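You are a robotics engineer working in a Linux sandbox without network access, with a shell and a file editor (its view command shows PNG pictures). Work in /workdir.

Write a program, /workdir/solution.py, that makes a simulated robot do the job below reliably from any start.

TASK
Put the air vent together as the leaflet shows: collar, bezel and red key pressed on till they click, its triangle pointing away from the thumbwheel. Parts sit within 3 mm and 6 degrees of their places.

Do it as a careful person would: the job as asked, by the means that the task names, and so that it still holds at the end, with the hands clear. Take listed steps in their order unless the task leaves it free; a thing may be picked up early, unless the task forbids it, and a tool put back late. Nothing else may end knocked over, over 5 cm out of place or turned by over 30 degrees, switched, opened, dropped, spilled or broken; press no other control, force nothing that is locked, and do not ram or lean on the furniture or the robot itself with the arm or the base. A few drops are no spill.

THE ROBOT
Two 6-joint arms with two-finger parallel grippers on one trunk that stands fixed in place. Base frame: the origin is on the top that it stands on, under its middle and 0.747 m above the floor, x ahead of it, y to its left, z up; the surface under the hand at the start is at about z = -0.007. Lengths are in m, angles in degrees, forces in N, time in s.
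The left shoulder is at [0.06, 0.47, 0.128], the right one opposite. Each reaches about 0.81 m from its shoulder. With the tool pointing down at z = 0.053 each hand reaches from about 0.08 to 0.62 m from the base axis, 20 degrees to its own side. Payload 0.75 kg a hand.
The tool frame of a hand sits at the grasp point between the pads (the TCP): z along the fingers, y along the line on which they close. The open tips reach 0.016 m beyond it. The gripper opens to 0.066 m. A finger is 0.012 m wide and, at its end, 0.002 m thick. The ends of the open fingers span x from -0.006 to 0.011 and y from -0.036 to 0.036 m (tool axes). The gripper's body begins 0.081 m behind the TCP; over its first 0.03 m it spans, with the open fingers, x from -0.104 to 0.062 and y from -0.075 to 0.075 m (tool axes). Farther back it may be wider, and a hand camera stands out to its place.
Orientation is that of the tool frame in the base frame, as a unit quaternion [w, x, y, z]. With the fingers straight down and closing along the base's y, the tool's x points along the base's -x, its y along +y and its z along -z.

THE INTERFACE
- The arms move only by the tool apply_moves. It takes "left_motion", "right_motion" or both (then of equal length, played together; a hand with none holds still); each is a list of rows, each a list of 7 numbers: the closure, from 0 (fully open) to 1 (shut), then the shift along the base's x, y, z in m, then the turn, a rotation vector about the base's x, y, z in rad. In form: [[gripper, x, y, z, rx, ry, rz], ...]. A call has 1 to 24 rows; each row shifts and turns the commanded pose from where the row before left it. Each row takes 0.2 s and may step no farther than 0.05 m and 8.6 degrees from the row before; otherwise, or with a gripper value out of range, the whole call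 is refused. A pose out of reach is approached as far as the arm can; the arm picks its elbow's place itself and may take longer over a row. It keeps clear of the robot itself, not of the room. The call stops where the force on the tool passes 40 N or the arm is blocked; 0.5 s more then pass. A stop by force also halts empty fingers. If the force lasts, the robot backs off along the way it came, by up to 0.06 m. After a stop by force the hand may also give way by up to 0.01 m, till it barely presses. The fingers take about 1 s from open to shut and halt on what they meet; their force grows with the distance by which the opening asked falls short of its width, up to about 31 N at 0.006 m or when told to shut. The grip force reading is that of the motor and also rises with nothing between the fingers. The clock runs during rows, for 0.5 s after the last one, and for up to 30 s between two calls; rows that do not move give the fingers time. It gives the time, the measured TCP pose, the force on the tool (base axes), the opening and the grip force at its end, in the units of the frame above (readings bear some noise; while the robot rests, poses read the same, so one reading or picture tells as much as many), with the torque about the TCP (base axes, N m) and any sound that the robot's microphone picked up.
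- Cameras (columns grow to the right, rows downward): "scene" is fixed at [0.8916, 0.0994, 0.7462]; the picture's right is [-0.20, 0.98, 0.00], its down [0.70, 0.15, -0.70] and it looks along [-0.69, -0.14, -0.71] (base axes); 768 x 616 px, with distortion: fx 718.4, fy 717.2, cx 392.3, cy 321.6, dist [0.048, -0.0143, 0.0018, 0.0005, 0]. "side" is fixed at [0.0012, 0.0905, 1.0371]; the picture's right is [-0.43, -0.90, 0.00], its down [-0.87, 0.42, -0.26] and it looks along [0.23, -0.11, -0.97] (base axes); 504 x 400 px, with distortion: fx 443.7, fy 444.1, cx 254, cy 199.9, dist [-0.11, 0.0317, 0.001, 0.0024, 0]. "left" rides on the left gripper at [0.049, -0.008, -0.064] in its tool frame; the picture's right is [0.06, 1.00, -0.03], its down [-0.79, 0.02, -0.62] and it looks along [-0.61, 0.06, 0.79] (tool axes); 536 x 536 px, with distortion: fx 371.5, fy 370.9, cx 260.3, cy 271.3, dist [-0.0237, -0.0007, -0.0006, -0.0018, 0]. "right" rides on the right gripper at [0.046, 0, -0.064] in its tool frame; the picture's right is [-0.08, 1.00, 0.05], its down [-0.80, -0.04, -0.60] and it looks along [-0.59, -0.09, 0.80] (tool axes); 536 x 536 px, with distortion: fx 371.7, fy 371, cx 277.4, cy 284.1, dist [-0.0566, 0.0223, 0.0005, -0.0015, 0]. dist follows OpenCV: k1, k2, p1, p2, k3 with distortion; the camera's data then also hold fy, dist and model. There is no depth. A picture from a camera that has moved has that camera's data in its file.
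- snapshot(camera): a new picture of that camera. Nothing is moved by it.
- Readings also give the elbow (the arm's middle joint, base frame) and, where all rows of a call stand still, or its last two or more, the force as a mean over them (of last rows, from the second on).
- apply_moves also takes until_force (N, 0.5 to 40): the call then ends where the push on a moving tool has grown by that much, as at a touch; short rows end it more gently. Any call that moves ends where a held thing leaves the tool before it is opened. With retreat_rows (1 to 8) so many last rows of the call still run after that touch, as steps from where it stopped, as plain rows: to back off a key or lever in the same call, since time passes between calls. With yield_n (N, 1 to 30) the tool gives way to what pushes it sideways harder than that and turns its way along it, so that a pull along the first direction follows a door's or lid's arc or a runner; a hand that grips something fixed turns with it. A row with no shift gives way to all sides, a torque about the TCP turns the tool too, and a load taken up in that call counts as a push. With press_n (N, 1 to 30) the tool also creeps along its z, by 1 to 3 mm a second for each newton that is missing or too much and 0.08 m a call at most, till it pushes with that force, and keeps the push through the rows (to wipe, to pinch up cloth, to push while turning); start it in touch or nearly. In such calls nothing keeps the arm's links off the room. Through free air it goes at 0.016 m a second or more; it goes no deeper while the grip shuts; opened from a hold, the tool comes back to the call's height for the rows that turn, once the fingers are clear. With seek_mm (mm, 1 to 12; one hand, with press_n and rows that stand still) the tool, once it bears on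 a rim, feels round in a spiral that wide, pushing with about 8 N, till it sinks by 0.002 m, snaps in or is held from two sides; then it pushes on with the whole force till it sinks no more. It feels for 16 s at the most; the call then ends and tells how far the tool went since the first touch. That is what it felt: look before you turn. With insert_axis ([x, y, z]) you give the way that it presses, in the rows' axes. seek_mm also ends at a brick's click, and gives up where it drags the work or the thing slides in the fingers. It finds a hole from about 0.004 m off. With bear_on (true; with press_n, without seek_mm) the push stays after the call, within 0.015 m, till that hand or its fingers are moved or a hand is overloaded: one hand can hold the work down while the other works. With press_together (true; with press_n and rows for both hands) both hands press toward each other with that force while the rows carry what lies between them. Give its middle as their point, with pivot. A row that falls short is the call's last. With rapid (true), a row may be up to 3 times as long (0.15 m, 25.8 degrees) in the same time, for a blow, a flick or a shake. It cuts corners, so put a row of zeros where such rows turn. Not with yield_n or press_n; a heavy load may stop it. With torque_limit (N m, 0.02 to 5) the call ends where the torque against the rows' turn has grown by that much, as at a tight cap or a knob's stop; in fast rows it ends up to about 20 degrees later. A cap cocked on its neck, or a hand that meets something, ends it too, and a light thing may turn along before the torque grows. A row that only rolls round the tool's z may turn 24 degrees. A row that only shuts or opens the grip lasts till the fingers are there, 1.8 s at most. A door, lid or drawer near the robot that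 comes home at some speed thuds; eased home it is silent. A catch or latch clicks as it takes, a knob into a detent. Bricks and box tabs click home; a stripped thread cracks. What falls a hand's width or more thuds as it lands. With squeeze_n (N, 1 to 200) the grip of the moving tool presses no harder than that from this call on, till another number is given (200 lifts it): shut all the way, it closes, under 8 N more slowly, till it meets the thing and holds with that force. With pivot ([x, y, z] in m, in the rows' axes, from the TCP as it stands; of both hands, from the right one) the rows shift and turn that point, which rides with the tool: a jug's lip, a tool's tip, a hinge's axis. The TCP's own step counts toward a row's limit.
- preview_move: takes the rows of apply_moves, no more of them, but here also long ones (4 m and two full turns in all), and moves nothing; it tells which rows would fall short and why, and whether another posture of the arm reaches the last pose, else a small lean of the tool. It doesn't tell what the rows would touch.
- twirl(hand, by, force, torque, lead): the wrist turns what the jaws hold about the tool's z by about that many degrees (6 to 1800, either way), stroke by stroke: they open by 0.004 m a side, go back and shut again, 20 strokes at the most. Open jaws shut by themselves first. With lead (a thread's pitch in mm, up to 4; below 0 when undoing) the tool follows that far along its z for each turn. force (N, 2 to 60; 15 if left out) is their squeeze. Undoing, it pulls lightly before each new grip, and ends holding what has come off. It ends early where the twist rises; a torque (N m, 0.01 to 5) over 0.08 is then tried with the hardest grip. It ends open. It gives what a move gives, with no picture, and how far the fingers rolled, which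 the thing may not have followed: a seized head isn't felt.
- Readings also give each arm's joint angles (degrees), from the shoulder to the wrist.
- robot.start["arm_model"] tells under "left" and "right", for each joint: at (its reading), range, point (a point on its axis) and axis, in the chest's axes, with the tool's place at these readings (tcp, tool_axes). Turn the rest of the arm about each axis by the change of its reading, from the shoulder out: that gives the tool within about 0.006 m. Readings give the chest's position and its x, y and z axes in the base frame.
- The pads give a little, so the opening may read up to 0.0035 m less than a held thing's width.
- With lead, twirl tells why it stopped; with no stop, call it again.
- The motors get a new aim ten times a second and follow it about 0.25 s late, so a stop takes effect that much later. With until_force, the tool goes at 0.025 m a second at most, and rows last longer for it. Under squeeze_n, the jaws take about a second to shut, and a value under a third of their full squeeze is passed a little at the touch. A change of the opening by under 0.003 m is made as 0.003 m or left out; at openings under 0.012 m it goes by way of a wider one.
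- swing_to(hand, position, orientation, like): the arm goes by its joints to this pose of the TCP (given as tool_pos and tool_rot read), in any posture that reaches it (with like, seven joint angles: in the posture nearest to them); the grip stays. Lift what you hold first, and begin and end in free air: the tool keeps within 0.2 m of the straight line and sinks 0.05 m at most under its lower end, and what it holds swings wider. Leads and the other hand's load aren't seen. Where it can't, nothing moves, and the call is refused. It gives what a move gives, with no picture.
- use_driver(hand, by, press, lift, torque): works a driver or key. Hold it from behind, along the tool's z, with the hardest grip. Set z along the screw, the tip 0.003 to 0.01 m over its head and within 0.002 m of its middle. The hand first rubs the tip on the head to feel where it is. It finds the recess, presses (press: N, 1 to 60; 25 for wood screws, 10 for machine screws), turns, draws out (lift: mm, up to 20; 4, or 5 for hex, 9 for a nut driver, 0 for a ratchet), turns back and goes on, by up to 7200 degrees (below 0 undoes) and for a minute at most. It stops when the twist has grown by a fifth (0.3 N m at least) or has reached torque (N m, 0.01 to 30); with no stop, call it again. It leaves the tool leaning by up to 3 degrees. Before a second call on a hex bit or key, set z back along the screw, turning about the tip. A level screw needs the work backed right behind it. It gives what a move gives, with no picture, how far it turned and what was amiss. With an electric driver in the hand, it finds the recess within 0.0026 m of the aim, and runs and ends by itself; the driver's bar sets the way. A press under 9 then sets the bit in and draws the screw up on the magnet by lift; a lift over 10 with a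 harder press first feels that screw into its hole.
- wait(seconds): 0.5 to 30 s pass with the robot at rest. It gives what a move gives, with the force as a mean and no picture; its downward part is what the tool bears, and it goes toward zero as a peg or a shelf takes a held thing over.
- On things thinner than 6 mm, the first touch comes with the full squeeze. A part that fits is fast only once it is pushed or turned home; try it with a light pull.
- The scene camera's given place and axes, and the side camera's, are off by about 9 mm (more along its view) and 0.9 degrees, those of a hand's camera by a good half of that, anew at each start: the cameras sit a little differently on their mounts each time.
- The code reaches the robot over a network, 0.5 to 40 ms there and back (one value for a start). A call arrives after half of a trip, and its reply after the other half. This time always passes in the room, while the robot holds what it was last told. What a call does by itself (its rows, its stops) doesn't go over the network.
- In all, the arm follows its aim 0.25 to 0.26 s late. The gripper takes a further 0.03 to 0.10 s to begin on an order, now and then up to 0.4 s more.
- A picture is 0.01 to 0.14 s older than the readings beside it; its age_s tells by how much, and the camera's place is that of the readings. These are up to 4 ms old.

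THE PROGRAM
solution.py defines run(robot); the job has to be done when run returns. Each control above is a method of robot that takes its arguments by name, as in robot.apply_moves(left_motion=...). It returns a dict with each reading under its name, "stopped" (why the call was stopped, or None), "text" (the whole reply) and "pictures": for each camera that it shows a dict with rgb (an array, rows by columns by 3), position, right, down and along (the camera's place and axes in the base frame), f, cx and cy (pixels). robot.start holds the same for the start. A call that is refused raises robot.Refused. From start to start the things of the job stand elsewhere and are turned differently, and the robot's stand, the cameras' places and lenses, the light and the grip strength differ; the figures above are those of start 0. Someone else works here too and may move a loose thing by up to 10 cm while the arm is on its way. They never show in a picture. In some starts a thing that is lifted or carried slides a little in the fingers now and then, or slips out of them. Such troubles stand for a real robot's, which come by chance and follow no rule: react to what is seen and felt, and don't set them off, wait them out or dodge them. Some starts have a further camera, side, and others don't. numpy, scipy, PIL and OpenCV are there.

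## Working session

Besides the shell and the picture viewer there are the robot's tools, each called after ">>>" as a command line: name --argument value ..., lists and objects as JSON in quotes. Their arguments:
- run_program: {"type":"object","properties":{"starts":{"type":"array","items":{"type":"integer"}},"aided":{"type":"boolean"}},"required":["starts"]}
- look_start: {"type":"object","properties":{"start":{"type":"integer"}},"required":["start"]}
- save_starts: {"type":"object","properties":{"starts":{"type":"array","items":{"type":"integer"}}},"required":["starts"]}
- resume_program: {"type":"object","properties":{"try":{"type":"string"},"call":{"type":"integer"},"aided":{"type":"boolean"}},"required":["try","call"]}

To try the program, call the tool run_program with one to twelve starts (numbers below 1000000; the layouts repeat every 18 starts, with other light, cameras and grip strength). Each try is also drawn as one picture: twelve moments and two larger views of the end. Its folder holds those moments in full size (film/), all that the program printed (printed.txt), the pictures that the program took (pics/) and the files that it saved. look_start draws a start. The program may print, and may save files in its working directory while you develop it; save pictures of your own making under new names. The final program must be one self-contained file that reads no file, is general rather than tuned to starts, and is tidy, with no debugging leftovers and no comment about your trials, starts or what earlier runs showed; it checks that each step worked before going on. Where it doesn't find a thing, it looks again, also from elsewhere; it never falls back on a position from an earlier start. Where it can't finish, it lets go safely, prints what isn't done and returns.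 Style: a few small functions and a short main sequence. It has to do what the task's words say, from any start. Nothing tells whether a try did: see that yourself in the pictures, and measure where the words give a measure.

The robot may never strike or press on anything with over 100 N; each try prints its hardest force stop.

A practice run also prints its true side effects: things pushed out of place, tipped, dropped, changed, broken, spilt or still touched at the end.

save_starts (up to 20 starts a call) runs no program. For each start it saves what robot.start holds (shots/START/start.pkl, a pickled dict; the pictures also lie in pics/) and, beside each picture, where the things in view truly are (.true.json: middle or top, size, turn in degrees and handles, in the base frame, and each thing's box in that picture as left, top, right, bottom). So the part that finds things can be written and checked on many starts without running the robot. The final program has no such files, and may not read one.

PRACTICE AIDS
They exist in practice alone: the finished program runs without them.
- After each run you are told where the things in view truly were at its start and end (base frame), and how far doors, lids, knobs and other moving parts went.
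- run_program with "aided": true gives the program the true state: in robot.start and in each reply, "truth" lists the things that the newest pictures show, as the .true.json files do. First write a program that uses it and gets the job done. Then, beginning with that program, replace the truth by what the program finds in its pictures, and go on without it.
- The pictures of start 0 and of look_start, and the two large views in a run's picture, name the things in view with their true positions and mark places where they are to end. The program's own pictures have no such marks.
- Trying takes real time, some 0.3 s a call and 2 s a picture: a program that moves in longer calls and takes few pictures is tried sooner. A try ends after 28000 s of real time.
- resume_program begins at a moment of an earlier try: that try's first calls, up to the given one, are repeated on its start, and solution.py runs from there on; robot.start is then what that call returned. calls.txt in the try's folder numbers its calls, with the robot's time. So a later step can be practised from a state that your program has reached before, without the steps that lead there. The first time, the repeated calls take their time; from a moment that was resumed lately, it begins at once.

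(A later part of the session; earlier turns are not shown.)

```bash
cd /workdir && cat src/c_vision.py src/d_kin.py src/e_fingers.py
```

```text
# ---------------------------------------------------------------- fitting shapes to pictures

TO_FEATURES = np.array([[0.5, 0.7], [0.5, -0.7]], np.float32)  # log (red, blue) to brightness and warmth


class View:
    """A picture freed of distortion, with its camera's pose and a mask of the pixels that can be used."""

    def __init__(self, picture):
        self.focal = np.array([picture["f"], picture.get("fy", picture["f"])])
        self.centre = np.array([picture["cx"], picture["cy"]])
        K = np.array([[self.focal[0], 0, self.centre[0]], [0, self.focal[1], self.centre[1]], [0, 0, 1]])
        lens, rgb = np.array(picture.get("dist", np.zeros(5)), float), np.ascontiguousarray(picture["rgb"], np.uint8)
        self.rgb = cv2.undistort(rgb, K, lens)
        filled = cv2.undistort(np.full(rgb.shape[:2], 255, np.uint8), K, lens) // 255
        self.mask = cv2.erode(filled, np.ones((7, 7)), borderValue=0)
        self.pose = pose(1000 * np.array(picture["position"]))
        axes = np.column_stack([picture[k] for k in ("right", "down", "along")])
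        self.pose[:3, :3] = Rotation.from_matrix(axes).as_matrix()
        self.red_blue = cv2.GaussianBlur(np.float32(self.rgb[..., ::2]), (0, 0), 0.7)
        self.step = 2 if self.pose[2, 3] < 500 else 1
        self._slopes, self._maps = None, {}

    def project(self, points):
        """Pixels of points given in the camera's frame."""
        return points[..., :2] / np.maximum(points[..., 2:], 1) * self.focal + self.centre

    def on_level(self, pixel, height):
        ray = self.pose[:3, :3] @ np.r_[(pixel - self.centre) / self.focal, 1]
        return self.pose[:3, 3] + ray * (height - self.pose[2, 3]) / min(ray[2], -1e-3)

    def usable(self, pixels):
        return read(self.mask, pixels[None], cv2.INTER_NEAREST)[0] > 0

    def edge_map(self, way, hue):
        """From 0 to 1, where an edge faces in one of 16 directions with one of 4 kinds of contrast."""
        if self._slopes is None:
            features = np.log(self.red_blue + 15) @ TO_FEATURES
            features = cv2.GaussianBlur(features, (0, 0), 0.5 * self.step)[::self.step, ::self.step]
            mask = self.mask[::self.step, ::self.step, None]
            self._slopes = [cv2.Sobel(features, -1, 1 - k, k) / 8 * mask for k in (0, 1)]
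        if (way, hue) not in self._maps:
            gx, gy = (s @ np.float32([np.cos(hue * np.pi / 4), np.sin(hue * np.pi / 4)]) for s in self._slopes)
            c, s = np.float32([np.cos(way * np.pi / 8), np.sin(way * np.pi / 8)])
            strength = np.clip((c * gx + s * gy - 1.5 * np.abs(c * gy - s * gx) - 0.01) / 0.06, 0, 1)
            self._maps[way, hue] = (cv2.dilate(strength, np.ones((3, 3))) + strength) / 2
        return self._maps[way, hue]


def read(image, pixels, how=cv2.INTER_LINEAR):
    return cv2.remap(image, np.float32(pixels[..., 0]), np.float32(pixels[..., 1]), how)


def outline(view, shape, T, others=None, most=900, whole=False):
    """The shape's edge points that should show when it stands at T, with normals, contrasts and weights."""
    to_camera = inv(view.pose) @ T
    points, along, weights = shape.edges()
    pixels = view.project(apply(to_camera, points))
    keep = np.random.default_rng(0).permutation(np.flatnonzero(view.usable(pixels) | whole))[:2 * most]
    points, pixels, weights = points[keep], pixels[keep], weights[keep]
    run = view.project(apply(to_camera, points + along[keep])) - pixels
    normals = unit(run)[:, ::-1] * [1, -1]
    scene = shape + others.at(inv(T)) if others else shape
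    eye, depth = inv(to_camera)[:3, 3], apply(to_camera, points)[:, 2:]
    aside = np.c_[normals / view.focal * depth, 0 * depth] @ to_camera[:3, :3] * 1.2
    contrast = (scene.cast(eye, points + aside - eye)[1] - scene.cast(eye, points - aside - eye)[1]) @ TO_FEATURES
    keep = (scene.cast(eye, points - eye, 0.1)[0] > 1) & (norm(contrast, axis=1) > 0.25)
    keep &= norm(run, axis=1) * depth[:, 0] / view.focal[0] > 0.35
    return points[keep], normals[keep], unit(contrast[keep]), weights[keep]


def motion(view, T, points):
    """Pixels of a shape's points, and how they move with a shift and a turn of the shape: points by 2 by 6."""
    arms = points @ T[:3, :3].T
    p = apply(inv(view.pose), arms + T[:3, 3])
    by_shift = (np.eye(2, 3) - (p[:, :2] / p[:, 2:])[..., None] * [0, 0, 1]) * (view.focal / p[:, 2:])[..., None]
    by_shift = by_shift @ view.pose[:3, :3].T
    return view.project(p), np.concatenate([by_shift, np.cross(arms[:, None], by_shift)], axis=2)


def nearest_edges(view, pixels, normals, contrasts, width):
    """For each expected edge, the offset along its normal of the likeliest real one, and its clearness (0 to 1)."""
    offsets = np.arange(-int(2 * width) - 3, int(2 * width) + 4)
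    line, side = pixels[:, None] + offsets[:, None] * normals[:, None], normals[:, None, ::-1] * [1.5, -1.5]
    profile = sum(read(view.red_blue, line + k * side) for k in (-1, 0, 1)) / 3
    slope = np.gradient(profile, axis=1) / (profile.mean(1, keepdims=True) + 15)
    slope = (slope @ TO_FEATURES * contrasts[:, None]).sum(2)
    left, mid, right = slope[:, :-2], slope[:, 1:-1], slope[:, 2:]
    peaks = (mid >= left) & (mid > right) & (mid > 0.012) & (read(view.mask, line[:, 1:-1], cv2.INTER_NEAREST) > 0)
    clear = peaks * mid / (np.abs(mid) + 0.03)
    where = offsets[1:-1] + np.clip((right - left) / (4 * mid - 2 * left - 2 * right + 1e-9), -.5, .5)
    best = np.arange(len(pixels)), (clear * np.exp(-0.5 * (where / width) ** 2)).argmax(1)
    return where[best], clear[best]


def shift_scores(view, pixels, normals, contrasts, reach):
    """How well the edges match for each shift of up to reach (columns, rows) cells of the edge maps."""
    hues = np.round(np.arctan2(contrasts[:, 1], contrasts[:, 0]) * 4 / np.pi).astype(int) % 8
    ways = (np.round(np.arctan2(normals[:, 1], normals[:, 0]) * 8 / np.pi).astype(int) + 8 * (hues // 4)) % 16
    total = np.zeros((2 * reach[1] + 1, 2 * reach[0] + 1), np.float32)
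    corners = (np.round(pixels / view.step).astype(int) - reach).tolist()
    for (x, y), way, hue in zip(corners, ways.tolist(), (hues % 4).tolist()):
        patch = view.edge_map(way, hue)[max(y, 0):max(y + len(total), 0), max(x, 0):max(x + len(total[0]), 0)]
        top, left = max(-y, 0), max(-x, 0)
        total[top:top + patch.shape[0], left:left + patch.shape[1]] += patch
    return total / max(len(pixels), 1)


def doubt(shift, turn, axes=np.eye(4), lever=(0, 0, 0)):
    """The covariance of a pose from its likely errors along and about these axes (mm, degrees)."""
    root = np.kron(np.eye(2), axes[:3, :3]) * np.r_[np.ones(3) * shift, np.radians(np.ones(3) * turn)]
    root[:3] += np.cross(root[3:].T, lever).T
    return root @ root.T


def rough_fits(view, shape, guess, spread, others, count):
    """The poses within the spread at which the shape's edges match best."""
    points, normals, contrasts, _ = outline(view, shape, guess, others, 250)
    if len(points) < 12:
        return []
    pixels, J = motion(view, guess, points)
    root = np.linalg.cholesky(spread)
    _, sizes, modes = np.linalg.svd(((J - J.mean(0)) @ root).reshape(-1, 6) / len(points) ** .5, full_matrices=False)
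    cell = max(1.5 * view.step, np.prod(sizes[:3] + 1) ** (1 / 3) / 1.5)
    grid = np.array(list(itertools.product(*[np.arange(-int(3 * s / cell), int(3 * s / cell) + 1) * cell / s
                                             for s in sizes])))
    reach = np.minimum(3 * norm(J.mean(0) @ root, axis=1) / view.step + 1, 70).astype(int)
    tries = []
    for amounts in grid[np.argsort(norm(grid, axis=1))[:min((norm(grid, axis=1) < 3).sum(), 300)]]:
        bent = motion(view, moved(guess, root @ modes.T @ amounts), points)[0]
        bent += pixels.mean(0) - bent.mean(0)
        _, score, _, peak = cv2.minMaxLoc(shift_scores(view, bent, normals, contrasts, reach))
        tries.append((score, bent + (peak - reach) * view.step))
    poses = []
    for _, wanted in sorted(tries, key=lambda t: -t[0])[:count]:
        T = guess
        for _ in range(3):
            pixels, J = motion(view, T, points)
            J, miss = J.reshape(-1, 6) / 8, (wanted - pixels).ravel() / 8
            T = moved(T, np.linalg.solve(J.T @ J + inv(spread), J.T @ miss + inv(spread) @ gap(T, guess)))
        poses.append(T)
    return poses


Fit = collections.namedtuple("Fit", "pose score count")  # score: the share of the edge points that were found


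def polish(views, shape, T, guess, spread, others=None):
    """Draws the shape's edges onto those of the pictures."""
    prior = inv(spread)
    for widths in ((3, 3, 2, 2), (1.5, 1.5, 1.2, 1.2)):
        outlines = [(view, *outline(view, shape, T, others)) for view in views]
        outlines = [o for o in outlines if len(o[1]) > 10]
        if not outlines:
            return Fit(guess, 0.0, 0)
        for width in widths:
            A, b, found, count = prior.copy(), prior @ gap(T, guess), 0, 0
            for view, points, normals, contrasts, weights in outlines:
                pixels, J = motion(view, T, points)
                miss, clear = nearest_edges(view, pixels, normals, contrasts, width)
                J = (J * normals[..., None]).sum(1)
                weighted = J.T * weights * clear / (1 + (miss / width) ** 2) ** 2 / 3
                A, b, count = A + weighted @ J, b + weighted @ miss, count + weights.sum()
                found += weights @ (np.minimum(2 * clear, 1) * np.exp(-0.5 * (miss / (0.4 + 0.5 * view.step)) ** 2))
            T = moved(T, np.linalg.solve(A, b))
    return Fit(T, found / count, count)


def fit(views, shape, guess, spread, others=None, count=2):
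    """Finds a shape near a guess. Others is what else stands in the pictures, in the base frame."""
    starts = [guess] + [T for view in views for T in rough_fits(view, shape, guess, spread, others, count)]
    return max((polish(views, shape, T, guess, spread, others) for T in starts), key=lambda f: f.score)


def sweep(view, shape, height, yaws, cell=130):
    """Tries a shape all over a picture, standing at this height. Gives the likeliest poses with rough scores."""
    found, reach = [], np.full(2, cell // 2 // view.step + 1)
    for pixel in itertools.product(*(np.arange(cell / 2, n - 20, cell) for n in view.mask.shape[::-1])):
        spot = view.on_level(pixel, height)
        if not (-100 < spot[0] < 750 and abs(spot[1]) < 650):
            continue
        for yaw in yaws:
            points, normals, contrasts, _ = outline(view, shape, pose(spot, yaw), most=120, whole=True)
            pixels = view.project(apply(inv(view.pose) @ pose(spot, yaw), points))
            _, score, _, peak = cv2.minMaxLoc(shift_scores(view, pixels, normals, contrasts, reach))
            found.append((score, view, pose(view.on_level(pixel + (peak - reach) * view.step, height), yaw)))
    return sorted(found, key=lambda f: -f[0])[:4]

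# ---------------------------------------------------------------- an arm's joints

DOWN = pose(pitch=180)


class Chain:
    """The six joints of an arm (rad), after the robot's own arm model."""

    def __init__(self, start, side):
        model = start["arm_model"][side]
        self.used = [i for i, axis in enumerate(model["axis"]) if any(axis)]
        chest = pose(1000 * np.array(start["chest position"]))
        self.axes = unit(np.array(model["axis"])[self.used])
        self.points = apply(chest, 1000 * np.array(model["point"])[self.used])
        self.rest, self.ranges = (np.radians(model[key])[self.used] for key in ("at", "range"))
        self.tool = chest @ pose(1000 * np.array(model["tcp"]))
        self.tool[:3, :3] = Rotation.from_matrix(np.transpose(model["tool_axes"])).as_matrix()
        T, J, (_, shoulder, elbow, _, wrist, _) = self.forward(np.zeros(6))
        self.lengths = norm(np.diff([shoulder, elbow, wrist, T[:3, 3]], axis=0), axis=1)
        self.crook, self.senses = np.arcsin(unit(elbow - shoulder)[0]), np.sign(J[3:].sum(0))

    def forward(self, joints):
        """The tool's pose, how it moves with each joint, and where the joints are."""
        T, points, axes = np.eye(4), [], []
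        turns = Rotation.from_rotvec(self.axes * (joints - self.rest)[:, None]).as_matrix()
        for point, axis, turn in zip(self.points, self.axes, turns):
            points.append(apply(T, point))
            axes.append(T[:3, :3] @ axis)
            T[:3, 3] += T[:3, :3] @ (point - turn @ point)
            T[:3, :3] = T[:3, :3] @ turn
        T, points, axes = T @ self.tool, np.array(points), np.array(axes)
        return T, np.c_[np.cross(axes, T[:3, 3] - points), axes].T, points

    def inverse(self, T):
        """The joints that put the tool at T with the elbow up. Out of reach, the elbow comes out stretched."""
        upper, fore, hand = self.lengths
        x, y, z = T[:3, 3] - hand * T[:3, 2] - self.points[1]
        waist, slope, span = np.arctan2(y, x), np.arctan2(np.hypot(x, y), z), norm([x, y, z])
        a, b = (np.arccos(min((m * m + span * span - n * n) / (2 * m * span), 1))
                for m, n in ((upper, fore), (fore, upper)))
        wrist = Rotation.from_euler("ZY", [waist, slope + b]).inv() * Rotation.from_matrix(T[:3, :3])
        return np.r_[waist, slope - a - self.crook, a + b + self.crook, wrist.as_euler("ZYZ")] * self.senses

# ---------------------------------------------------------------- the robot's own shape

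TIP = pose((3.3, 0, 16))  # between the fingertips, in the tool's frame
GRIPPER = (box((-35, 40), 75, (-111, -81), "black") + box((-104, 62), 25, (-135, -78), "black")
           + box(35, 35, (-220, -111), "black") + box((40, 62), 12, (-78, -56), "black"))
ROBOT = (drum(23, 46, 8, "black").at(pose((0, 0, 22), pitch=90)) + box(28, 36, (45, 100), "black")
         + box((-60, 20), 22, (100, 600), "black")
         + union((box((-142, 162), 102, (-10, 10), "black") + box((-110, 122), 62, (0, 150), "black"))
                 .at(pose((0, y, 0))) for y in (-470, 470)))


def finger(side, width, back):
    """The corners of a finger's section, this far behind its tip, in the tool's frame."""
    tip = np.array([(x, y, 16) for x in (-1.7, 8.3) for y in (0, 1.5)])
    root = np.array([(x, y, -24) for x in (-16, 16) for y in (3.9, 19.4)])
    return (tip + (root - tip) * back / 40 + [0, width / 2, 0]) * [1, side, 1]


def hide_fingers(view, tool, width):
    for side in (-1, 1):
        corners = apply(inv(view.pose) @ tool, np.r_[finger(side, width, 0), finger(side, width, 80)])
        if corners[:4, 2].min() > 30:
            hull = cv2.convexHull(np.int32(view.project(corners)))
            cv2.fillConvexPoly(view.mask, hull, 0)
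            cv2.polylines(view.mask, [hull], True, 0, 7)


def fit_mount(view, mount, width):
    """The camera's pose in the tool's frame, from the outline of the dark fingers."""
    T, prior = view.pose @ inv(mount), inv(doubt(2, 0.1))
    for search in (10, 8, 5, 3, 2, 1.5, 1.5):
        points, normals = [], []
        for side in (-1, 1):
            corners = np.r_[finger(side, width, 0), finger(side, width, 30)]
            pixels = motion(view, T, corners)[0]
            hull = cv2.convexHull(np.float32(pixels), returnPoints=False)[:, 0]
            for a, b in zip(hull, np.roll(hull, -1)):
                n = int(norm(pixels[b] - pixels[a]) / 2) * (min(a, b) < 4)
                points += list(np.linspace(corners[a], corners[b], n))
                normals += [unit(pixels[b] - pixels[a])[::-1] * [1, -1]] * n
        (pixels, J), normals = motion(view, T, np.array(points)), np.array(normals)
        miss, clear = nearest_edges(view, pixels, normals, np.tile([1.0, 0], (len(points), 1)), search)
        J = (J * normals[..., None]).sum(1)
        weighted = J.T * clear / (1 + (miss / search) ** 2) ** 2 / 3
        T = moved(T, np.linalg.solve(weighted @ J + prior, weighted @ miss + prior @ gap(T, view.pose @ inv(mount))))
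    return Fit(inv(T) @ view.pose, np.mean((np.abs(miss) < 1.5) & (clear > 0.3)), len(points))
```

```bash
cd /workdir && cat src/f_arm.py src/g_bench.py
```

```text
# ---------------------------------------------------------------- moving an arm

TOUCH = 12  # N; the joints' friction alone stays under this
STIFFNESS = 1000 * np.array([43, 265, 227, 10, 37, 10])  # of the joints, in N mm per rad


class Trouble(Exception):
    """A step did not work."""


class Bump(Trouble):
    """An arm was stopped by force."""


def latch_sounds(reply):
    return re.findall("snap|click|pop", str(reply.get("heard")))


class Arm:
    """One arm. Its pose is the tool's true one, as far as the offsets of the joints' readings are known.

    A joint hangs off its aim by its sag, and follows the aim only after some play; both are learnt as it moves.
    """

    def __init__(self, robot, side, sounds):
        self.robot, self.side, self.sounds, self.chain = robot, side, sounds, Chain(robot.start, side)
        self.offsets, self.drift, self.closure = np.zeros(6), np.zeros(6), 0.0
        self.play = np.radians([0.15, 0.7, 0.43, 0.15, 0.2, 0.15])
        self.mount = inv(self.take_in(robot.start)) @ View(robot.start["pictures"][side]).pose
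        self.aim = self.joints + self.sag(self.joints)

    @property
    def pose(self):
        return self.chain.forward(self.joints + self.offsets)[0]

    def sag(self, joints):
        reach = norm((self.chain.forward(joints)[2][4] - self.chain.points[1])[:2])
        return np.radians([0, -0.0028 * (reach - 250), -0.45, 0, -0.1, 0]) + self.drift

    def take_in(self, reply):
        T = pose(1000 * np.array(reply[self.side + "_tool_pos"]))
        T[:3, :3] = Rotation.from_quat(np.roll(reply[self.side + "_tool_rot"], -1)).as_matrix()
        self.joints, self.width = self.chain.inverse(T), 1000 * reply[self.side + "_gripper_width"]
        self.force = np.array(reply[self.side + "_force"])
        return T

    def send(self, aims):
        rows = []
        for aim in aims:
            step = gap(self.chain.forward(self.aim)[0], self.chain.forward(aim)[0])
            n = int(max(norm(step[:3]) / 35, norm(step[3:]) / 0.14)) + 1
            rows += [[self.closure, *(step[:3] / n / 1000), *(step[3:] / n)]] * n
            self.aim = aim
        for first in range(0, len(rows), 24):
            reply = self.robot.apply_moves(**{self.side + "_motion": rows[first:first + 24]})
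            self.take_in(reply)
            self.sounds += latch_sounds(reply)
            if reply["stopped"] or "out of reach" in reply["text"]:
                self.aim = self.joints.copy()
                why = reply["stopped"] or "out of reach"
                raise (Bump if "force" in why else Trouble)(f"the {self.side} arm did not get there ({why})")

    def follow(self, path):
        """Goes through a list of true joint angles."""
        self.drift *= 0.5
        aims = [joints - self.offsets + self.sag(joints) for joints in path]
        aims[-1] += self.play * np.clip((path[-1] - path[-2]) / 0.01, -1, 1)
        self.send(aims[1:] + aims[-1:])

    def nudge(self, target, push=None):
        """One short move toward a pose. The smallest corrections are left to the wrist, which sticks least.

        With a push (force and torque), the hand also bears on what it touches, and lets that guide it.
        """
        T, J, _ = self.chain.forward(self.joints + self.offsets)
        step, guided = self.chain.inverse(target) - self.chain.inverse(T), push is not None
        load, free = J.T @ push / STIFFNESS if guided else 0, np.abs(step) > np.radians([0.1, 0.15, 0.15, -1, -1, 0.2])
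        J[3:] *= 40
        step[free], step[~free] = np.linalg.lstsq(J[:, free], J @ step, rcond=None)[0], 0
        way, goal = np.sign(step) * (np.abs(step) > np.radians(0.07)), self.joints + step
        self.send([goal + self.sag(goal) + way * self.play + load])
        gain = np.array([0, 0.4, 0.4, 0, 0, 0]) if guided else 0.4
        self.drift = np.clip(self.drift + gain * (goal - self.joints), -0.025, 0.025)

    def glide(self, target, within=0.6, push=None):
        """Goes straight to a pose nearby in short steps. It ends early where it comes down on something."""
        start, step, heard = self.pose, gap(self.pose, target), len(self.sounds)
        shares = np.linspace(0, 1, int(max(norm(step[:3]) / 6, norm(step[3:]) / 0.1)) + 2)[1:]
        for share in [*shares, *[1] * (5 if push is None else 2)]:
            self.nudge(self.level_with(moved(start, share * step)), push)
            if self.force[2] > TOUCH:
                self.drift[1:3] = 0
            if (norm(gap(self.pose, self.level_with(target)) * [1, 1, 0.6, 30, 30, 50]) < within
                    or step[2] < 2 and (self.force[2] > TOUCH or self.sounds[heard:])):
                break

    def level_with(self, T):
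        """The pose at the hand's own height, if that is near enough: the heavy joints would only hunt about it."""
        above = self.pose[2, 3] - T[2, 3]
        return raised(T, above) if -2.2 < above < 1 else T

    def rise(self, by):
        self.glide(raised(self.pose, by), 4, np.zeros(6))

    def relax(self):
        """Stops pushing on whatever the hand has met."""
        self.drift[:] = 0
        self.send([self.joints + self.sag(self.joints)])

    def open_to(self, width):
        self.closure = float(np.clip(1 - width / 66, 0, 1))
        self.send([self.aim] * 2)


# ---------------------------------------------------------------- what is known about the bench

class Thing:
    """A thing on the table, on another thing or in a hand."""

    def __init__(self, kind, scale, place=np.eye(4), base=None):
        self.kind, self.shape, self.place, self.base = kind, SHAPES[kind].scaled(scale), stretched(place, scale), base
        self.tried = []  # the moves that were begun with it

    @property
    def pose(self):
        return self.base.pose @ self.place if self.base else self.place

    def put(self, T, base=None):
        self.place, self.base = inv(base.pose) @ T if base else T, base


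class Bench:
    """The arms and the things, with the size of the parts and the height of the table at this start."""

    def __init__(self, robot):
        self.robot, self.sounds = robot, []
        self.arms = [Arm(robot, side, self.sounds) for side in ("left", "right")]
        self.scale, self.table, self.things, self.housing, self.cameras = 1.0, 0.0, [], None, {}

    @property
    def clicked(self):
        """Whether a latch was heard to take during this step, and not to come undone again."""
        return self.sounds[-1:] in (["snap"], ["click"])

    def other(self, arm):
        return self.arms[arm is self.arms[0]]

    def loaded(self, thing):
        """The shape of a thing with all that it bears."""
        load = [t.shape.at(t.place) for t in self.things if t.base is thing]
        return union([thing.shape] + load) if load else thing.shape

    def around(self, thing):
        """The shape of everything else near a thing."""
        return union(t.shape.at(t.pose) for t in self.things
                     if thing not in (t, t.base) and apart(t.pose, thing.pose)[0] < 250)

    def picture(self, camera):
        reply = self.robot.snapshot(camera=camera)
        self.sounds += latch_sounds(reply)
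        view = View(reply["pictures"][camera])
        view.camera, view.pose = camera, self.cameras.get(camera, view.pose)
        for arm in self.arms:
            hide_fingers(view, arm.pose, arm.width)
        return view

    def look(self, arm):
        self.cameras[arm.side] = arm.pose @ arm.mount
        return self.picture(arm.side)

    def aligned(self, views):
        """Those pictures that show the vent, with their cameras' poses corrected on it."""
        vent, good = self.housing, []
        for view in views:
            spread = doubt(2.5, 0.5) if view.camera in self.cameras else doubt(18, 0.9)
            found = fit([view], self.loaded(vent), vent.pose, spread, self.around(vent))
            if found.score > 0.5:
                view.pose = self.cameras[view.camera] = vent.pose @ inv(found.pose) @ view.pose
                good.append(view)
        return good

    def update(self, thing, views, spread, least=0.55):
        """Refits a thing near where it is thought to be, and tells whether it is there."""
        found = fit(views, self.loaded(thing), thing.pose, spread, self.around(thing))
        if found.score > least:
            thing.put(found.pose, thing.base)
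        return found.score > least

    def obstacles(self, *ignored):
        return (union(t.shape.at(t.pose) for t in self.things if t not in ignored and t.base not in self.arms)
                + ROBOT + box(900, 900, (-50, self.table), "table"))

    def travel(self, arm, target):
        """Lifts the hand, swings it over clear of everything, and lowers it to the target."""
        blocks = self.obstacles() + GRIPPER.at(self.other(arm).pose)
        points = np.vstack([GRIPPER.edges()[0][::6], TIP[:3, 3]]
                           + [apply(t.place, t.shape.edges()[0][::8]) for t in self.things if t.base is arm])
        rise, fall = (climb(arm, T, self.table + 150) for T in (arm.pose, target))
        tucked = [np.r_[ends[-1][0], np.radians([-10, 105, 0, 85]), ends[-1][5]] for ends in (rise, fall)]
        ways = [spaced([rise[-1], *via, fall[-1]]) for via in ([], [np.mean(tucked, axis=0)], tucked)]
        way = max(ways, key=lambda w: min(25, *(blocks.distance(apply(arm.chain.forward(q)[0], points)).min() for q in w)))
        arm.follow(rise + way[1:-1] + fall[::-1])

    def park(self, arm):
        if apart(arm.pose, perch(arm, 26, 220))[0] > 30:
            self.travel(arm, perch(arm, 26, 220))


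def reaches(arm, T, bend=27):
    """Whether the arm can put the tool there with its elbow bent by this much and room left in every joint."""
    joints = arm.chain.inverse(T)
    return (bend < np.degrees(joints[2]) < 150 and np.degrees(joints[4]) > 15
            and np.all((joints > arm.chain.ranges[:, 0] + 0.08) & (joints < arm.chain.ranges[:, 1] - 0.08)))


def climb(arm, T, height):
    """The joints on the way straight up from a pose, to this height or as far as the arm gets."""
    poses = [raised(T, by) for by in np.arange(0, max(height - T[2, 3], 1), 20)]
    return [arm.chain.inverse(P) for P in poses[:1] + list(itertools.takewhile(lambda P: reaches(arm, P), poses[1:]))]


def spaced(path):
    return path[:1] + [q for a, b in zip(path, path[1:]) for q in np.linspace(a, b, int(np.abs(b - a).max() / .13) + 2)[1:]]


def perch(arm, turn, out, height=280, pitch=15):
    """A pose high over the table, turned this far inward about the arm's shoulder."""
    return pose((*arm.chain.points[1][:2], 0), turn * arm.chain.senses[0]) @ pose((out, 0, height), 0, pitch) @ DOWN


def vantage(arm, spot, distance, yaw=0, pitch=0, lean=0):
    """A pose from which the hand's camera sees a spot; the angles count from the arm's own line to it."""
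    bearing = np.degrees(np.arctan2(*(spot - arm.chain.points[1])[1::-1]))
    return (pose(spot, bearing, -lean) @ pose(yaw=yaw, pitch=pitch) @ DOWN
            @ pose(distance * np.array([0.45, 0, -0.89]) - arm.mount[:3, 3]))


def first_free(bench, arm, poses):
    """The first of these poses that the arm reaches, well clear of everything, or None."""
    blocks, points = bench.obstacles(), np.vstack([GRIPPER.edges()[0][::6], finger(1, 66, 0), finger(-1, 66, 0)])
    return next((T for T in poses if reaches(arm, T, 40) and blocks.distance(apply(T, points)).min() > 35), None)
```

```bash
cd /workdir && cat src/h_find.py src/i_work.py
```

```text
# ---------------------------------------------------------------- finding the things, and calibrating

OVERVIEWS = ((92, 250), (70, 260), (48, 250), (26, 220))
CLOSER_VIEWS = ((80, 130, 230, 30), (35, 130, 230, 30), (84, 350, 190, 15), (98, 300, 190, 15), (62, 420, 220, 12),
                (44, 400, 220, 12), (22, 380, 260, 12), (112, 220))


def survey(bench, perches):
    """Pictures of the table from both hands."""
    views = []
    for arm in bench.arms:
        bench.park(bench.other(arm))
        arm.closure = 0.0
        for numbers in perches:
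            bench.travel(arm, perch(arm, *numbers))
            views.append((arm, arm.joints, bench.look(arm)))
    return views


def posed(shots):
    for arm, joints, view in shots:
        view.pose = arm.chain.forward(joints + arm.offsets)[0] @ arm.mount
    return [view for _, _, view in shots]


def fixed_views(bench):
    """Pictures from the room's cameras, whose poses are corrected on the housing once that is known."""
    for arm in bench.arms:
        bench.park(arm)
    views = [bench.picture(name) for name in ("scene", "side") if name in bench.robot.start["pictures"]]
    return bench.aligned(views) if bench.housing else views


def search(views, shape, height, spread, yaws):
    """The pose of a shape that these pictures bear out best, or None."""
    hints = sorted((hint for view in views for hint in sweep(view, shape, height, yaws)[:2]), key=lambda h: -h[0])
    best, most = None, 0
    for _, view, T in hints[:7]:
        found = fit([view], shape, T, spread, count=1)
        turned = [found.pose @ pose(yaw=by) for by in (90, 180, 270) if len(yaws) > 20]
        found = max([found] + [polish([view], shape, T, T, spread) for T in turned], key=lambda f: f.score)
        if found.score > 0.68:
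            checks = [polish([v], shape, found.pose, found.pose, doubt(2, 0.5)) for v in views]
            support = sum(f.count * max(f.score - 0.55, 0) ** 2 for f in checks)
            best, most = (found.pose, support) if support > most else (best, most)
    return best


def calibrate(bench, housing):
    """Looks at the housing from all round, to learn the joints' offsets, the cameras' mounts and the parts' size."""
    mounts, sightings = [arm.mount for arm in bench.arms], []
    given = np.r_[np.zeros(24), housing[:2, 3], 0, yaw_of(housing), 1]
    loose = np.r_[np.tile([.02, .01, .01, .05, .03, .05, 5, 5, 5, .006, .006, .006], 2), 30, 30, 8, 3, .05]

    def misses(x):
        seen = [gap(bench.arms[k].chain.forward(joints + x[12 * k:][:6])[0] @ moved(mounts[k], x[12 * k + 6:][:6])
                    @ stretched(sight, x[28]), pose(x[24:27], x[27])) for k, joints, sight in sightings]
        return np.r_[np.ravel(np.array(seen) * [2, 2, 2, 300, 300, 300]), (x - given) / loose]

    def adopt(x):
        x = least_squares(misses, x, x_scale=loose, loss="soft_l1", ftol=1e-4).x
        for k, arm in enumerate(bench.arms):
            arm.offsets, arm.mount = x[12 * k:][:6], moved(mounts[k], x[12 * k + 6:][:6])
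        return x

    x = given.copy()
    for k, arm in enumerate(bench.arms):
        bench.park(bench.other(arm))
        views = []
        for angles in ((0, -12), (0, 15), (-70, 25), (-140, 35), (-90, -10), (90, -10), (140, 35), (70, 25)):
            T = first_free(bench, arm, (vantage(arm, x[24:27] + [0, 0, 18], distance, *angles, lean)
                                        for distance in (225, 280) for lean in range(0, 45, 5)))
            if T is None:
                continue
            bench.travel(arm, T)
            view, spread = bench.look(arm), doubt(15, 3) if len(views) < 4 else doubt(6, 1.5)
            found = fit([view], SHAPES["housing"].scaled(x[28]), pose(x[24:27], x[27]), spread)
            if found.score > 0.68:
                views.append(view)
                sightings.append((k, arm.joints, stretched(inv(view.pose) @ found.pose, 1 / x[28])))
                x = adopt(x)
        if len(views) < 4:
            raise Trouble("the housing was not seen well enough to calibrate on")
        for view in views:
            view.mask[:] = 1
        found = max((fit_mount(view, arm.mount, arm.width) for view in views), key=lambda f: f.score)
        if found.score > 0.7:
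            given[12 * k + 6:][:3], loose[12 * k + 6:][:3] = gap(mounts[k], found.pose)[:3], 0.1
            x = adopt(x)
    bench.scale, bench.table = x[28], x[26] - 8 * x[28]
    bench.housing = Thing("housing", bench.scale)
    bench.housing.put(pose(x[24:27], x[27]))
    bench.things.append(bench.housing)


def footing(bench, thing):
    """How a thing stands on the table."""
    return pose((0, 0, bench.scale * {"thumbwheel": 17, "housing": 8}.get(thing.kind, 0)))


def locate(bench, thing, views=None):
    """Finds a thing that stands on the table: in the given pictures or, failing that, in new ones from elsewhere."""
    height = bench.table + footing(bench, thing)[2, 3]
    spread = doubt((6, 6, 2), (0.5, 0.5, 4)) if bench.housing else doubt(15, 3)
    yaws = range(-130, -45, 6) if thing.kind == "leaflet" else range(0, 360 if thing.kind in ONE_WAY else 180, 9)
    for look in (lambda: views or posed(survey(bench, OVERVIEWS)), lambda: posed(survey(bench, CLOSER_VIEWS)),
                 lambda: fixed_views(bench)):
        found = search(look(), bench.loaded(thing), height, spread, yaws)
        if found is not None:
            return thing.put(found)
    raise Trouble(f"the {thing.kind} was not found")


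def likeliest_tabs(views, poses):
    """Sorts the slats' poses by how much the brightness changes along their middles, as a tab makes it do."""
    points = np.array([(x, y, z) for y in (-3, 0, 3) for z in (9, 12, 15) for x in range(-24, 25, 3)])
    changes = np.zeros(len(poses))
    for view in views:
        pixels = np.vstack([view.project(apply(inv(view.pose) @ T, points)) for T in poses])
        if view.usable(pixels).all():
            brightness = np.log(read(view.red_blue, pixels[None]).sum(2) + 30).reshape(len(poses), 9, -1)
            changes += np.abs(np.diff(brightness)).sum((1, 2))
    return [poses[i] for i in np.argsort(-changes)]


def take_stock(bench):
    """Finds the housing, calibrates on it, and finds everything else."""
    shots, housing = survey(bench, OVERVIEWS), Thing("housing", 1)
    locate(bench, housing, posed(shots))
    calibrate(bench, housing.pose)
    views = posed(shots)
    for kind in ("leaflet", "vane stand", "slat stand", "collar", "bezel", "key", "thumbwheel"):
        thing = Thing(kind, 1 if kind == "leaflet" else bench.scale, pose((0, 0, -500)))
        bench.things += [thing] + [Thing(kind.split()[0], bench.scale, pose((0, y, 28 - PIN_DEPTH)), thing)
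                                   for y in {"vane stand": VANE_RACK, "slat stand": SLAT_RACK}.get(kind, ())]
        locate(bench, thing, views)
    slats = [t for t in bench.things if t.kind == "slat"]
    for slat, T in zip(slats, likeliest_tabs(views, [t.pose for t in slats])):
        slat.put(T, slat.base)
    slats[0].kind, slats[0].shape = "tabbed slat", SHAPES["tabbed slat"].scaled(bench.scale)
    fixed_views(bench)


# ---------------------------------------------------------------- planning a move

# Where the fingertips may go on a part: a point, the turn of the closing line from the part's y, and the width there.
GRIPS = {
    "vane": [((0, 0, -4), 0, 3.2)],
    "slat": [((x, 0, 0), 0, 4) for x in (-28, 28)],
    "tabbed slat": [((0, 0, 6), 0, 8)],
    "collar": [((8, y, 20), 0, 5) for y in (-38.5, 38.5)],
    "thumbwheel": [((0, 0, 6.5), 90, 12)],
    "bezel": [((18, y, 5.5), 0, 7.8) for y in (-39.9, 39.9)],
    "key": [((0, 0, 4), 0, 21), ((0, 0, 4), 90, 24)],
}
# How a part goes in: shifts and angles (yaw, pitch, roll) counted from its seat and, once it is guided, a sideways
# push in N. The fits are closer than the arms are steady, so one end or corner goes in first and is laid against its
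# wall, which then guides the rest.
HOOK = [((2.5, 4, 20), (0, 2.7, -6), None), ((2.5, 4, 8.5), (0, 2.7, -6), None),
        ((-0.5, -0.2, 8.8), (0, 2.7, -6), (-1.5, -1.5)), ((-0.6, -0.2, 6), (0, 1.35, -6), (-2.5, -2)),
        ((-0.8, -0.2, 4), (0, 0, -6), (-2, -2.5)), ((-0.8, -0.5, 2), (0, 0, -3), (-1, -2.5)),
        ((-0.8, -0.8, 0.5), (0, 0, 0), (-0.5, -1)), ((0, 0, 0), (0, 0, 0), (0, 0))]
DIP = [((2, 0, 32), (0, -8, 0), None), ((2, 0, 15), (0, -8, 0), None), ((-2.5, 0, 14), (0, -8, 0), (-1.5, 0)),
       ((-1, 0, 8), (0, 0, 0), (-1.5, 0)), ((-0.5, 0, 0.3), (0, 0, 0), (0, 0)), ((1, 0, 0.5), (0, 0, 0), (1.2, 0))]
GATES = {
    "vane": [((0, 0, 26), (20, 0, 0), None), ((0, 0, 11), (20, 0, 0), None), ((0.5, 0, 10), (0, 0, 0), (0.3, 0)),
             ((1, 0, 0.3), (0, 0, 0), (0.3, 0))],
    "slat": DIP, "tabbed slat": DIP, "collar": HOOK, "bezel": HOOK,
    "thumbwheel": [((0, 0, 25), (0, 0, 0), None), ((0, 0, 14), (0, 14, 0), None), ((1.5, 0, 6), (0, 14, 0), (1.2, 0)),
                   ((1, 0, 0.5), (0, 0, 0), (0.8, 0)), ((-1, 0, 0.5), (0, 0, 0), (-1, 0))],
    "key": [((2, 2, 14), (0, 12, -12), None), ((2, 2, 4), (0, 12, -12), None),
            ((-0.5, -0.5, 4.2), (0, 12, -12), (-1.2, -1)), ((-0.5, -0.5, 0.8), (0, 0, 0), (-1.2, -1)),
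            ((0, 0, 0.3), (0, 0, 0), (0, 0))],
    "on the table": [((0, 0, 12), (0, 0, 0), None), ((0, 0, 0), (0, 0, 0), (0, 0))],
}
Spot = collections.namedtuple("Spot", "pose base")  # where a part can rest: on a thing or, with no base, on the table
# The tool's pose is given in the part's frame, and so is the half turn by which it goes in the other way round.
Move = collections.namedtuple("Move", "cost arm tool width turn spot")


def gates(bench, part, spot, side):
    """The part's poses and pushes on its way into a spot, with one side or the other going first."""
    for shift, angles, push in GATES[part.kind if spot.base else "on the table"]:
        yield (spot.pose @ pose(np.multiply(shift, [1, side, 1]) * bench.scale, *np.multiply(angles, [side, 1, side])),
               push and spot.pose[:3, :2] @ np.multiply(push, [1, side]))


def strain(arm, T, width, blocks):
    """How awkward it is to have the hand there; infinite where it can't be done."""
    if not reaches(arm, T):
        return np.inf
    fingers = np.vstack([finger(side, width + 2, back) for side in (-1, 1) for back in (0, 5, 10, 18, 28, 40, 55)])
    near, far = (blocks.distance(apply(T, points)).min() for points in (fingers, GRIPPER.edges()[0][::6]))
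    _, _, elbow, _, _, wrist = np.degrees(arm.chain.inverse(T))
    faults = [(4 - near) / 3, 6 * (near < 0.2), (30 - far) / 8, (55 - elbow) / 10, (elbow - 142) / 4,
              (abs(wrist) - 140) / 15]
    return np.maximum(faults, 0).sum() if far > 6 else np.inf


def best_move(bench, part, start, spot):
    """The easiest way for one hand to take a part from a pose to a spot. Grips that were tried count as harder."""
    blocks, best = bench.obstacles(part), Move(np.inf, *[None] * 5)
    way = [T for side in (1, -1) for T, push in gates(bench, part, spot, side) if push is None] + [spot.pose]
    turns = [pose(yaw=by) for by in ((0,) if part.kind in ONE_WAY else (0, 180))]
    for pitch, arm, (point, yaw, width), flip, turn in itertools.product(
            (0, 12, -12, 24, -24, 36, -36), bench.arms, GRIPS[part.kind], (0, 180), turns):
        tool = pose(np.array(point) * bench.scale + [0, 0, abs(pitch) / 24], yaw + flip, pitch) @ DOWN @ inv(TIP)
        cost = abs(pitch) / 20 + (pitch < 0) * 0.2 + sum(m.arm is arm and np.allclose(m.tool, tool) for m in part.tried)
        for poses in ([T @ turn for T in way + [raised(way[0], 20)]], [start, raised(start, 35)]):
            if cost < best.cost:
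                cost += max(strain(arm, T @ tool, width * bench.scale, blocks) for T in poses)
        if cost < best.cost:
            best = Move(cost, arm, tool, width * bench.scale, turn, spot)
    return best


def bare_spots(bench, part):
    """Spots between the arms where a new picture shows nothing but the table."""
    blocks, reach = bench.obstacles(part), norm(part.shape.edges()[0][:, :2], axis=1).max() + 16
    middles = np.array(list(itertools.product(range(75, 450, 25), range(-120, 121, 30), [bench.table])))
    disc = np.array([(x, y, 0) for x in range(-8, 9) for y in range(-8, 9) if np.hypot(x, y) <= 8]) * reach / 8
    plain = np.zeros(len(middles), bool)
    for view in fixed_views(bench):
        pixels = view.project(apply(inv(view.pose), middles[:, None] + disc))
        colours = np.log(read(view.red_blue, pixels) + 15) @ TO_FEATURES
        plain |= (np.abs(colours - np.median(colours, (0, 1))) < (0.55, 0.18)).all((1, 2))
    return [Spot(pose(middle, yaw) @ footing(bench, part), None) for middle in middles[plain] for yaw in (0, 90)
            if blocks.distance(middle + disc + [0, 0, 5]).min() > 4]


def free_slots(bench, part):
    """The empty slots of the housing that would take this vane for a while."""
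    slots = [bench.housing.pose @ stretched(seat, bench.scale) for kind, seat in STEPS if kind == part.kind]
    return [Spot(T, bench.housing) for T in slots if all(apart(T, t.pose)[0] > 8 for t in bench.things)]


def next_move(bench, part, seat):
    """The move that takes a part to its seat or, where that is too far, to a spot where the other hand takes over."""
    best = best_move(bench, part, part.pose, seat)
    if best.cost > 4.5:
        for spot in (free_slots if part.kind == "vane" else bare_spots)(bench, part):
            first = best_move(bench, part, part.pose, spot)
            cost = first.cost + 2 + (first.cost + 2 < best.cost and best_move(bench, part, spot.pose, seat).cost)
            best = first._replace(cost=cost) if cost < best.cost else best
    if not best.arm:
        raise Trouble(f"neither hand can get at the {part.kind}")
    return best
```

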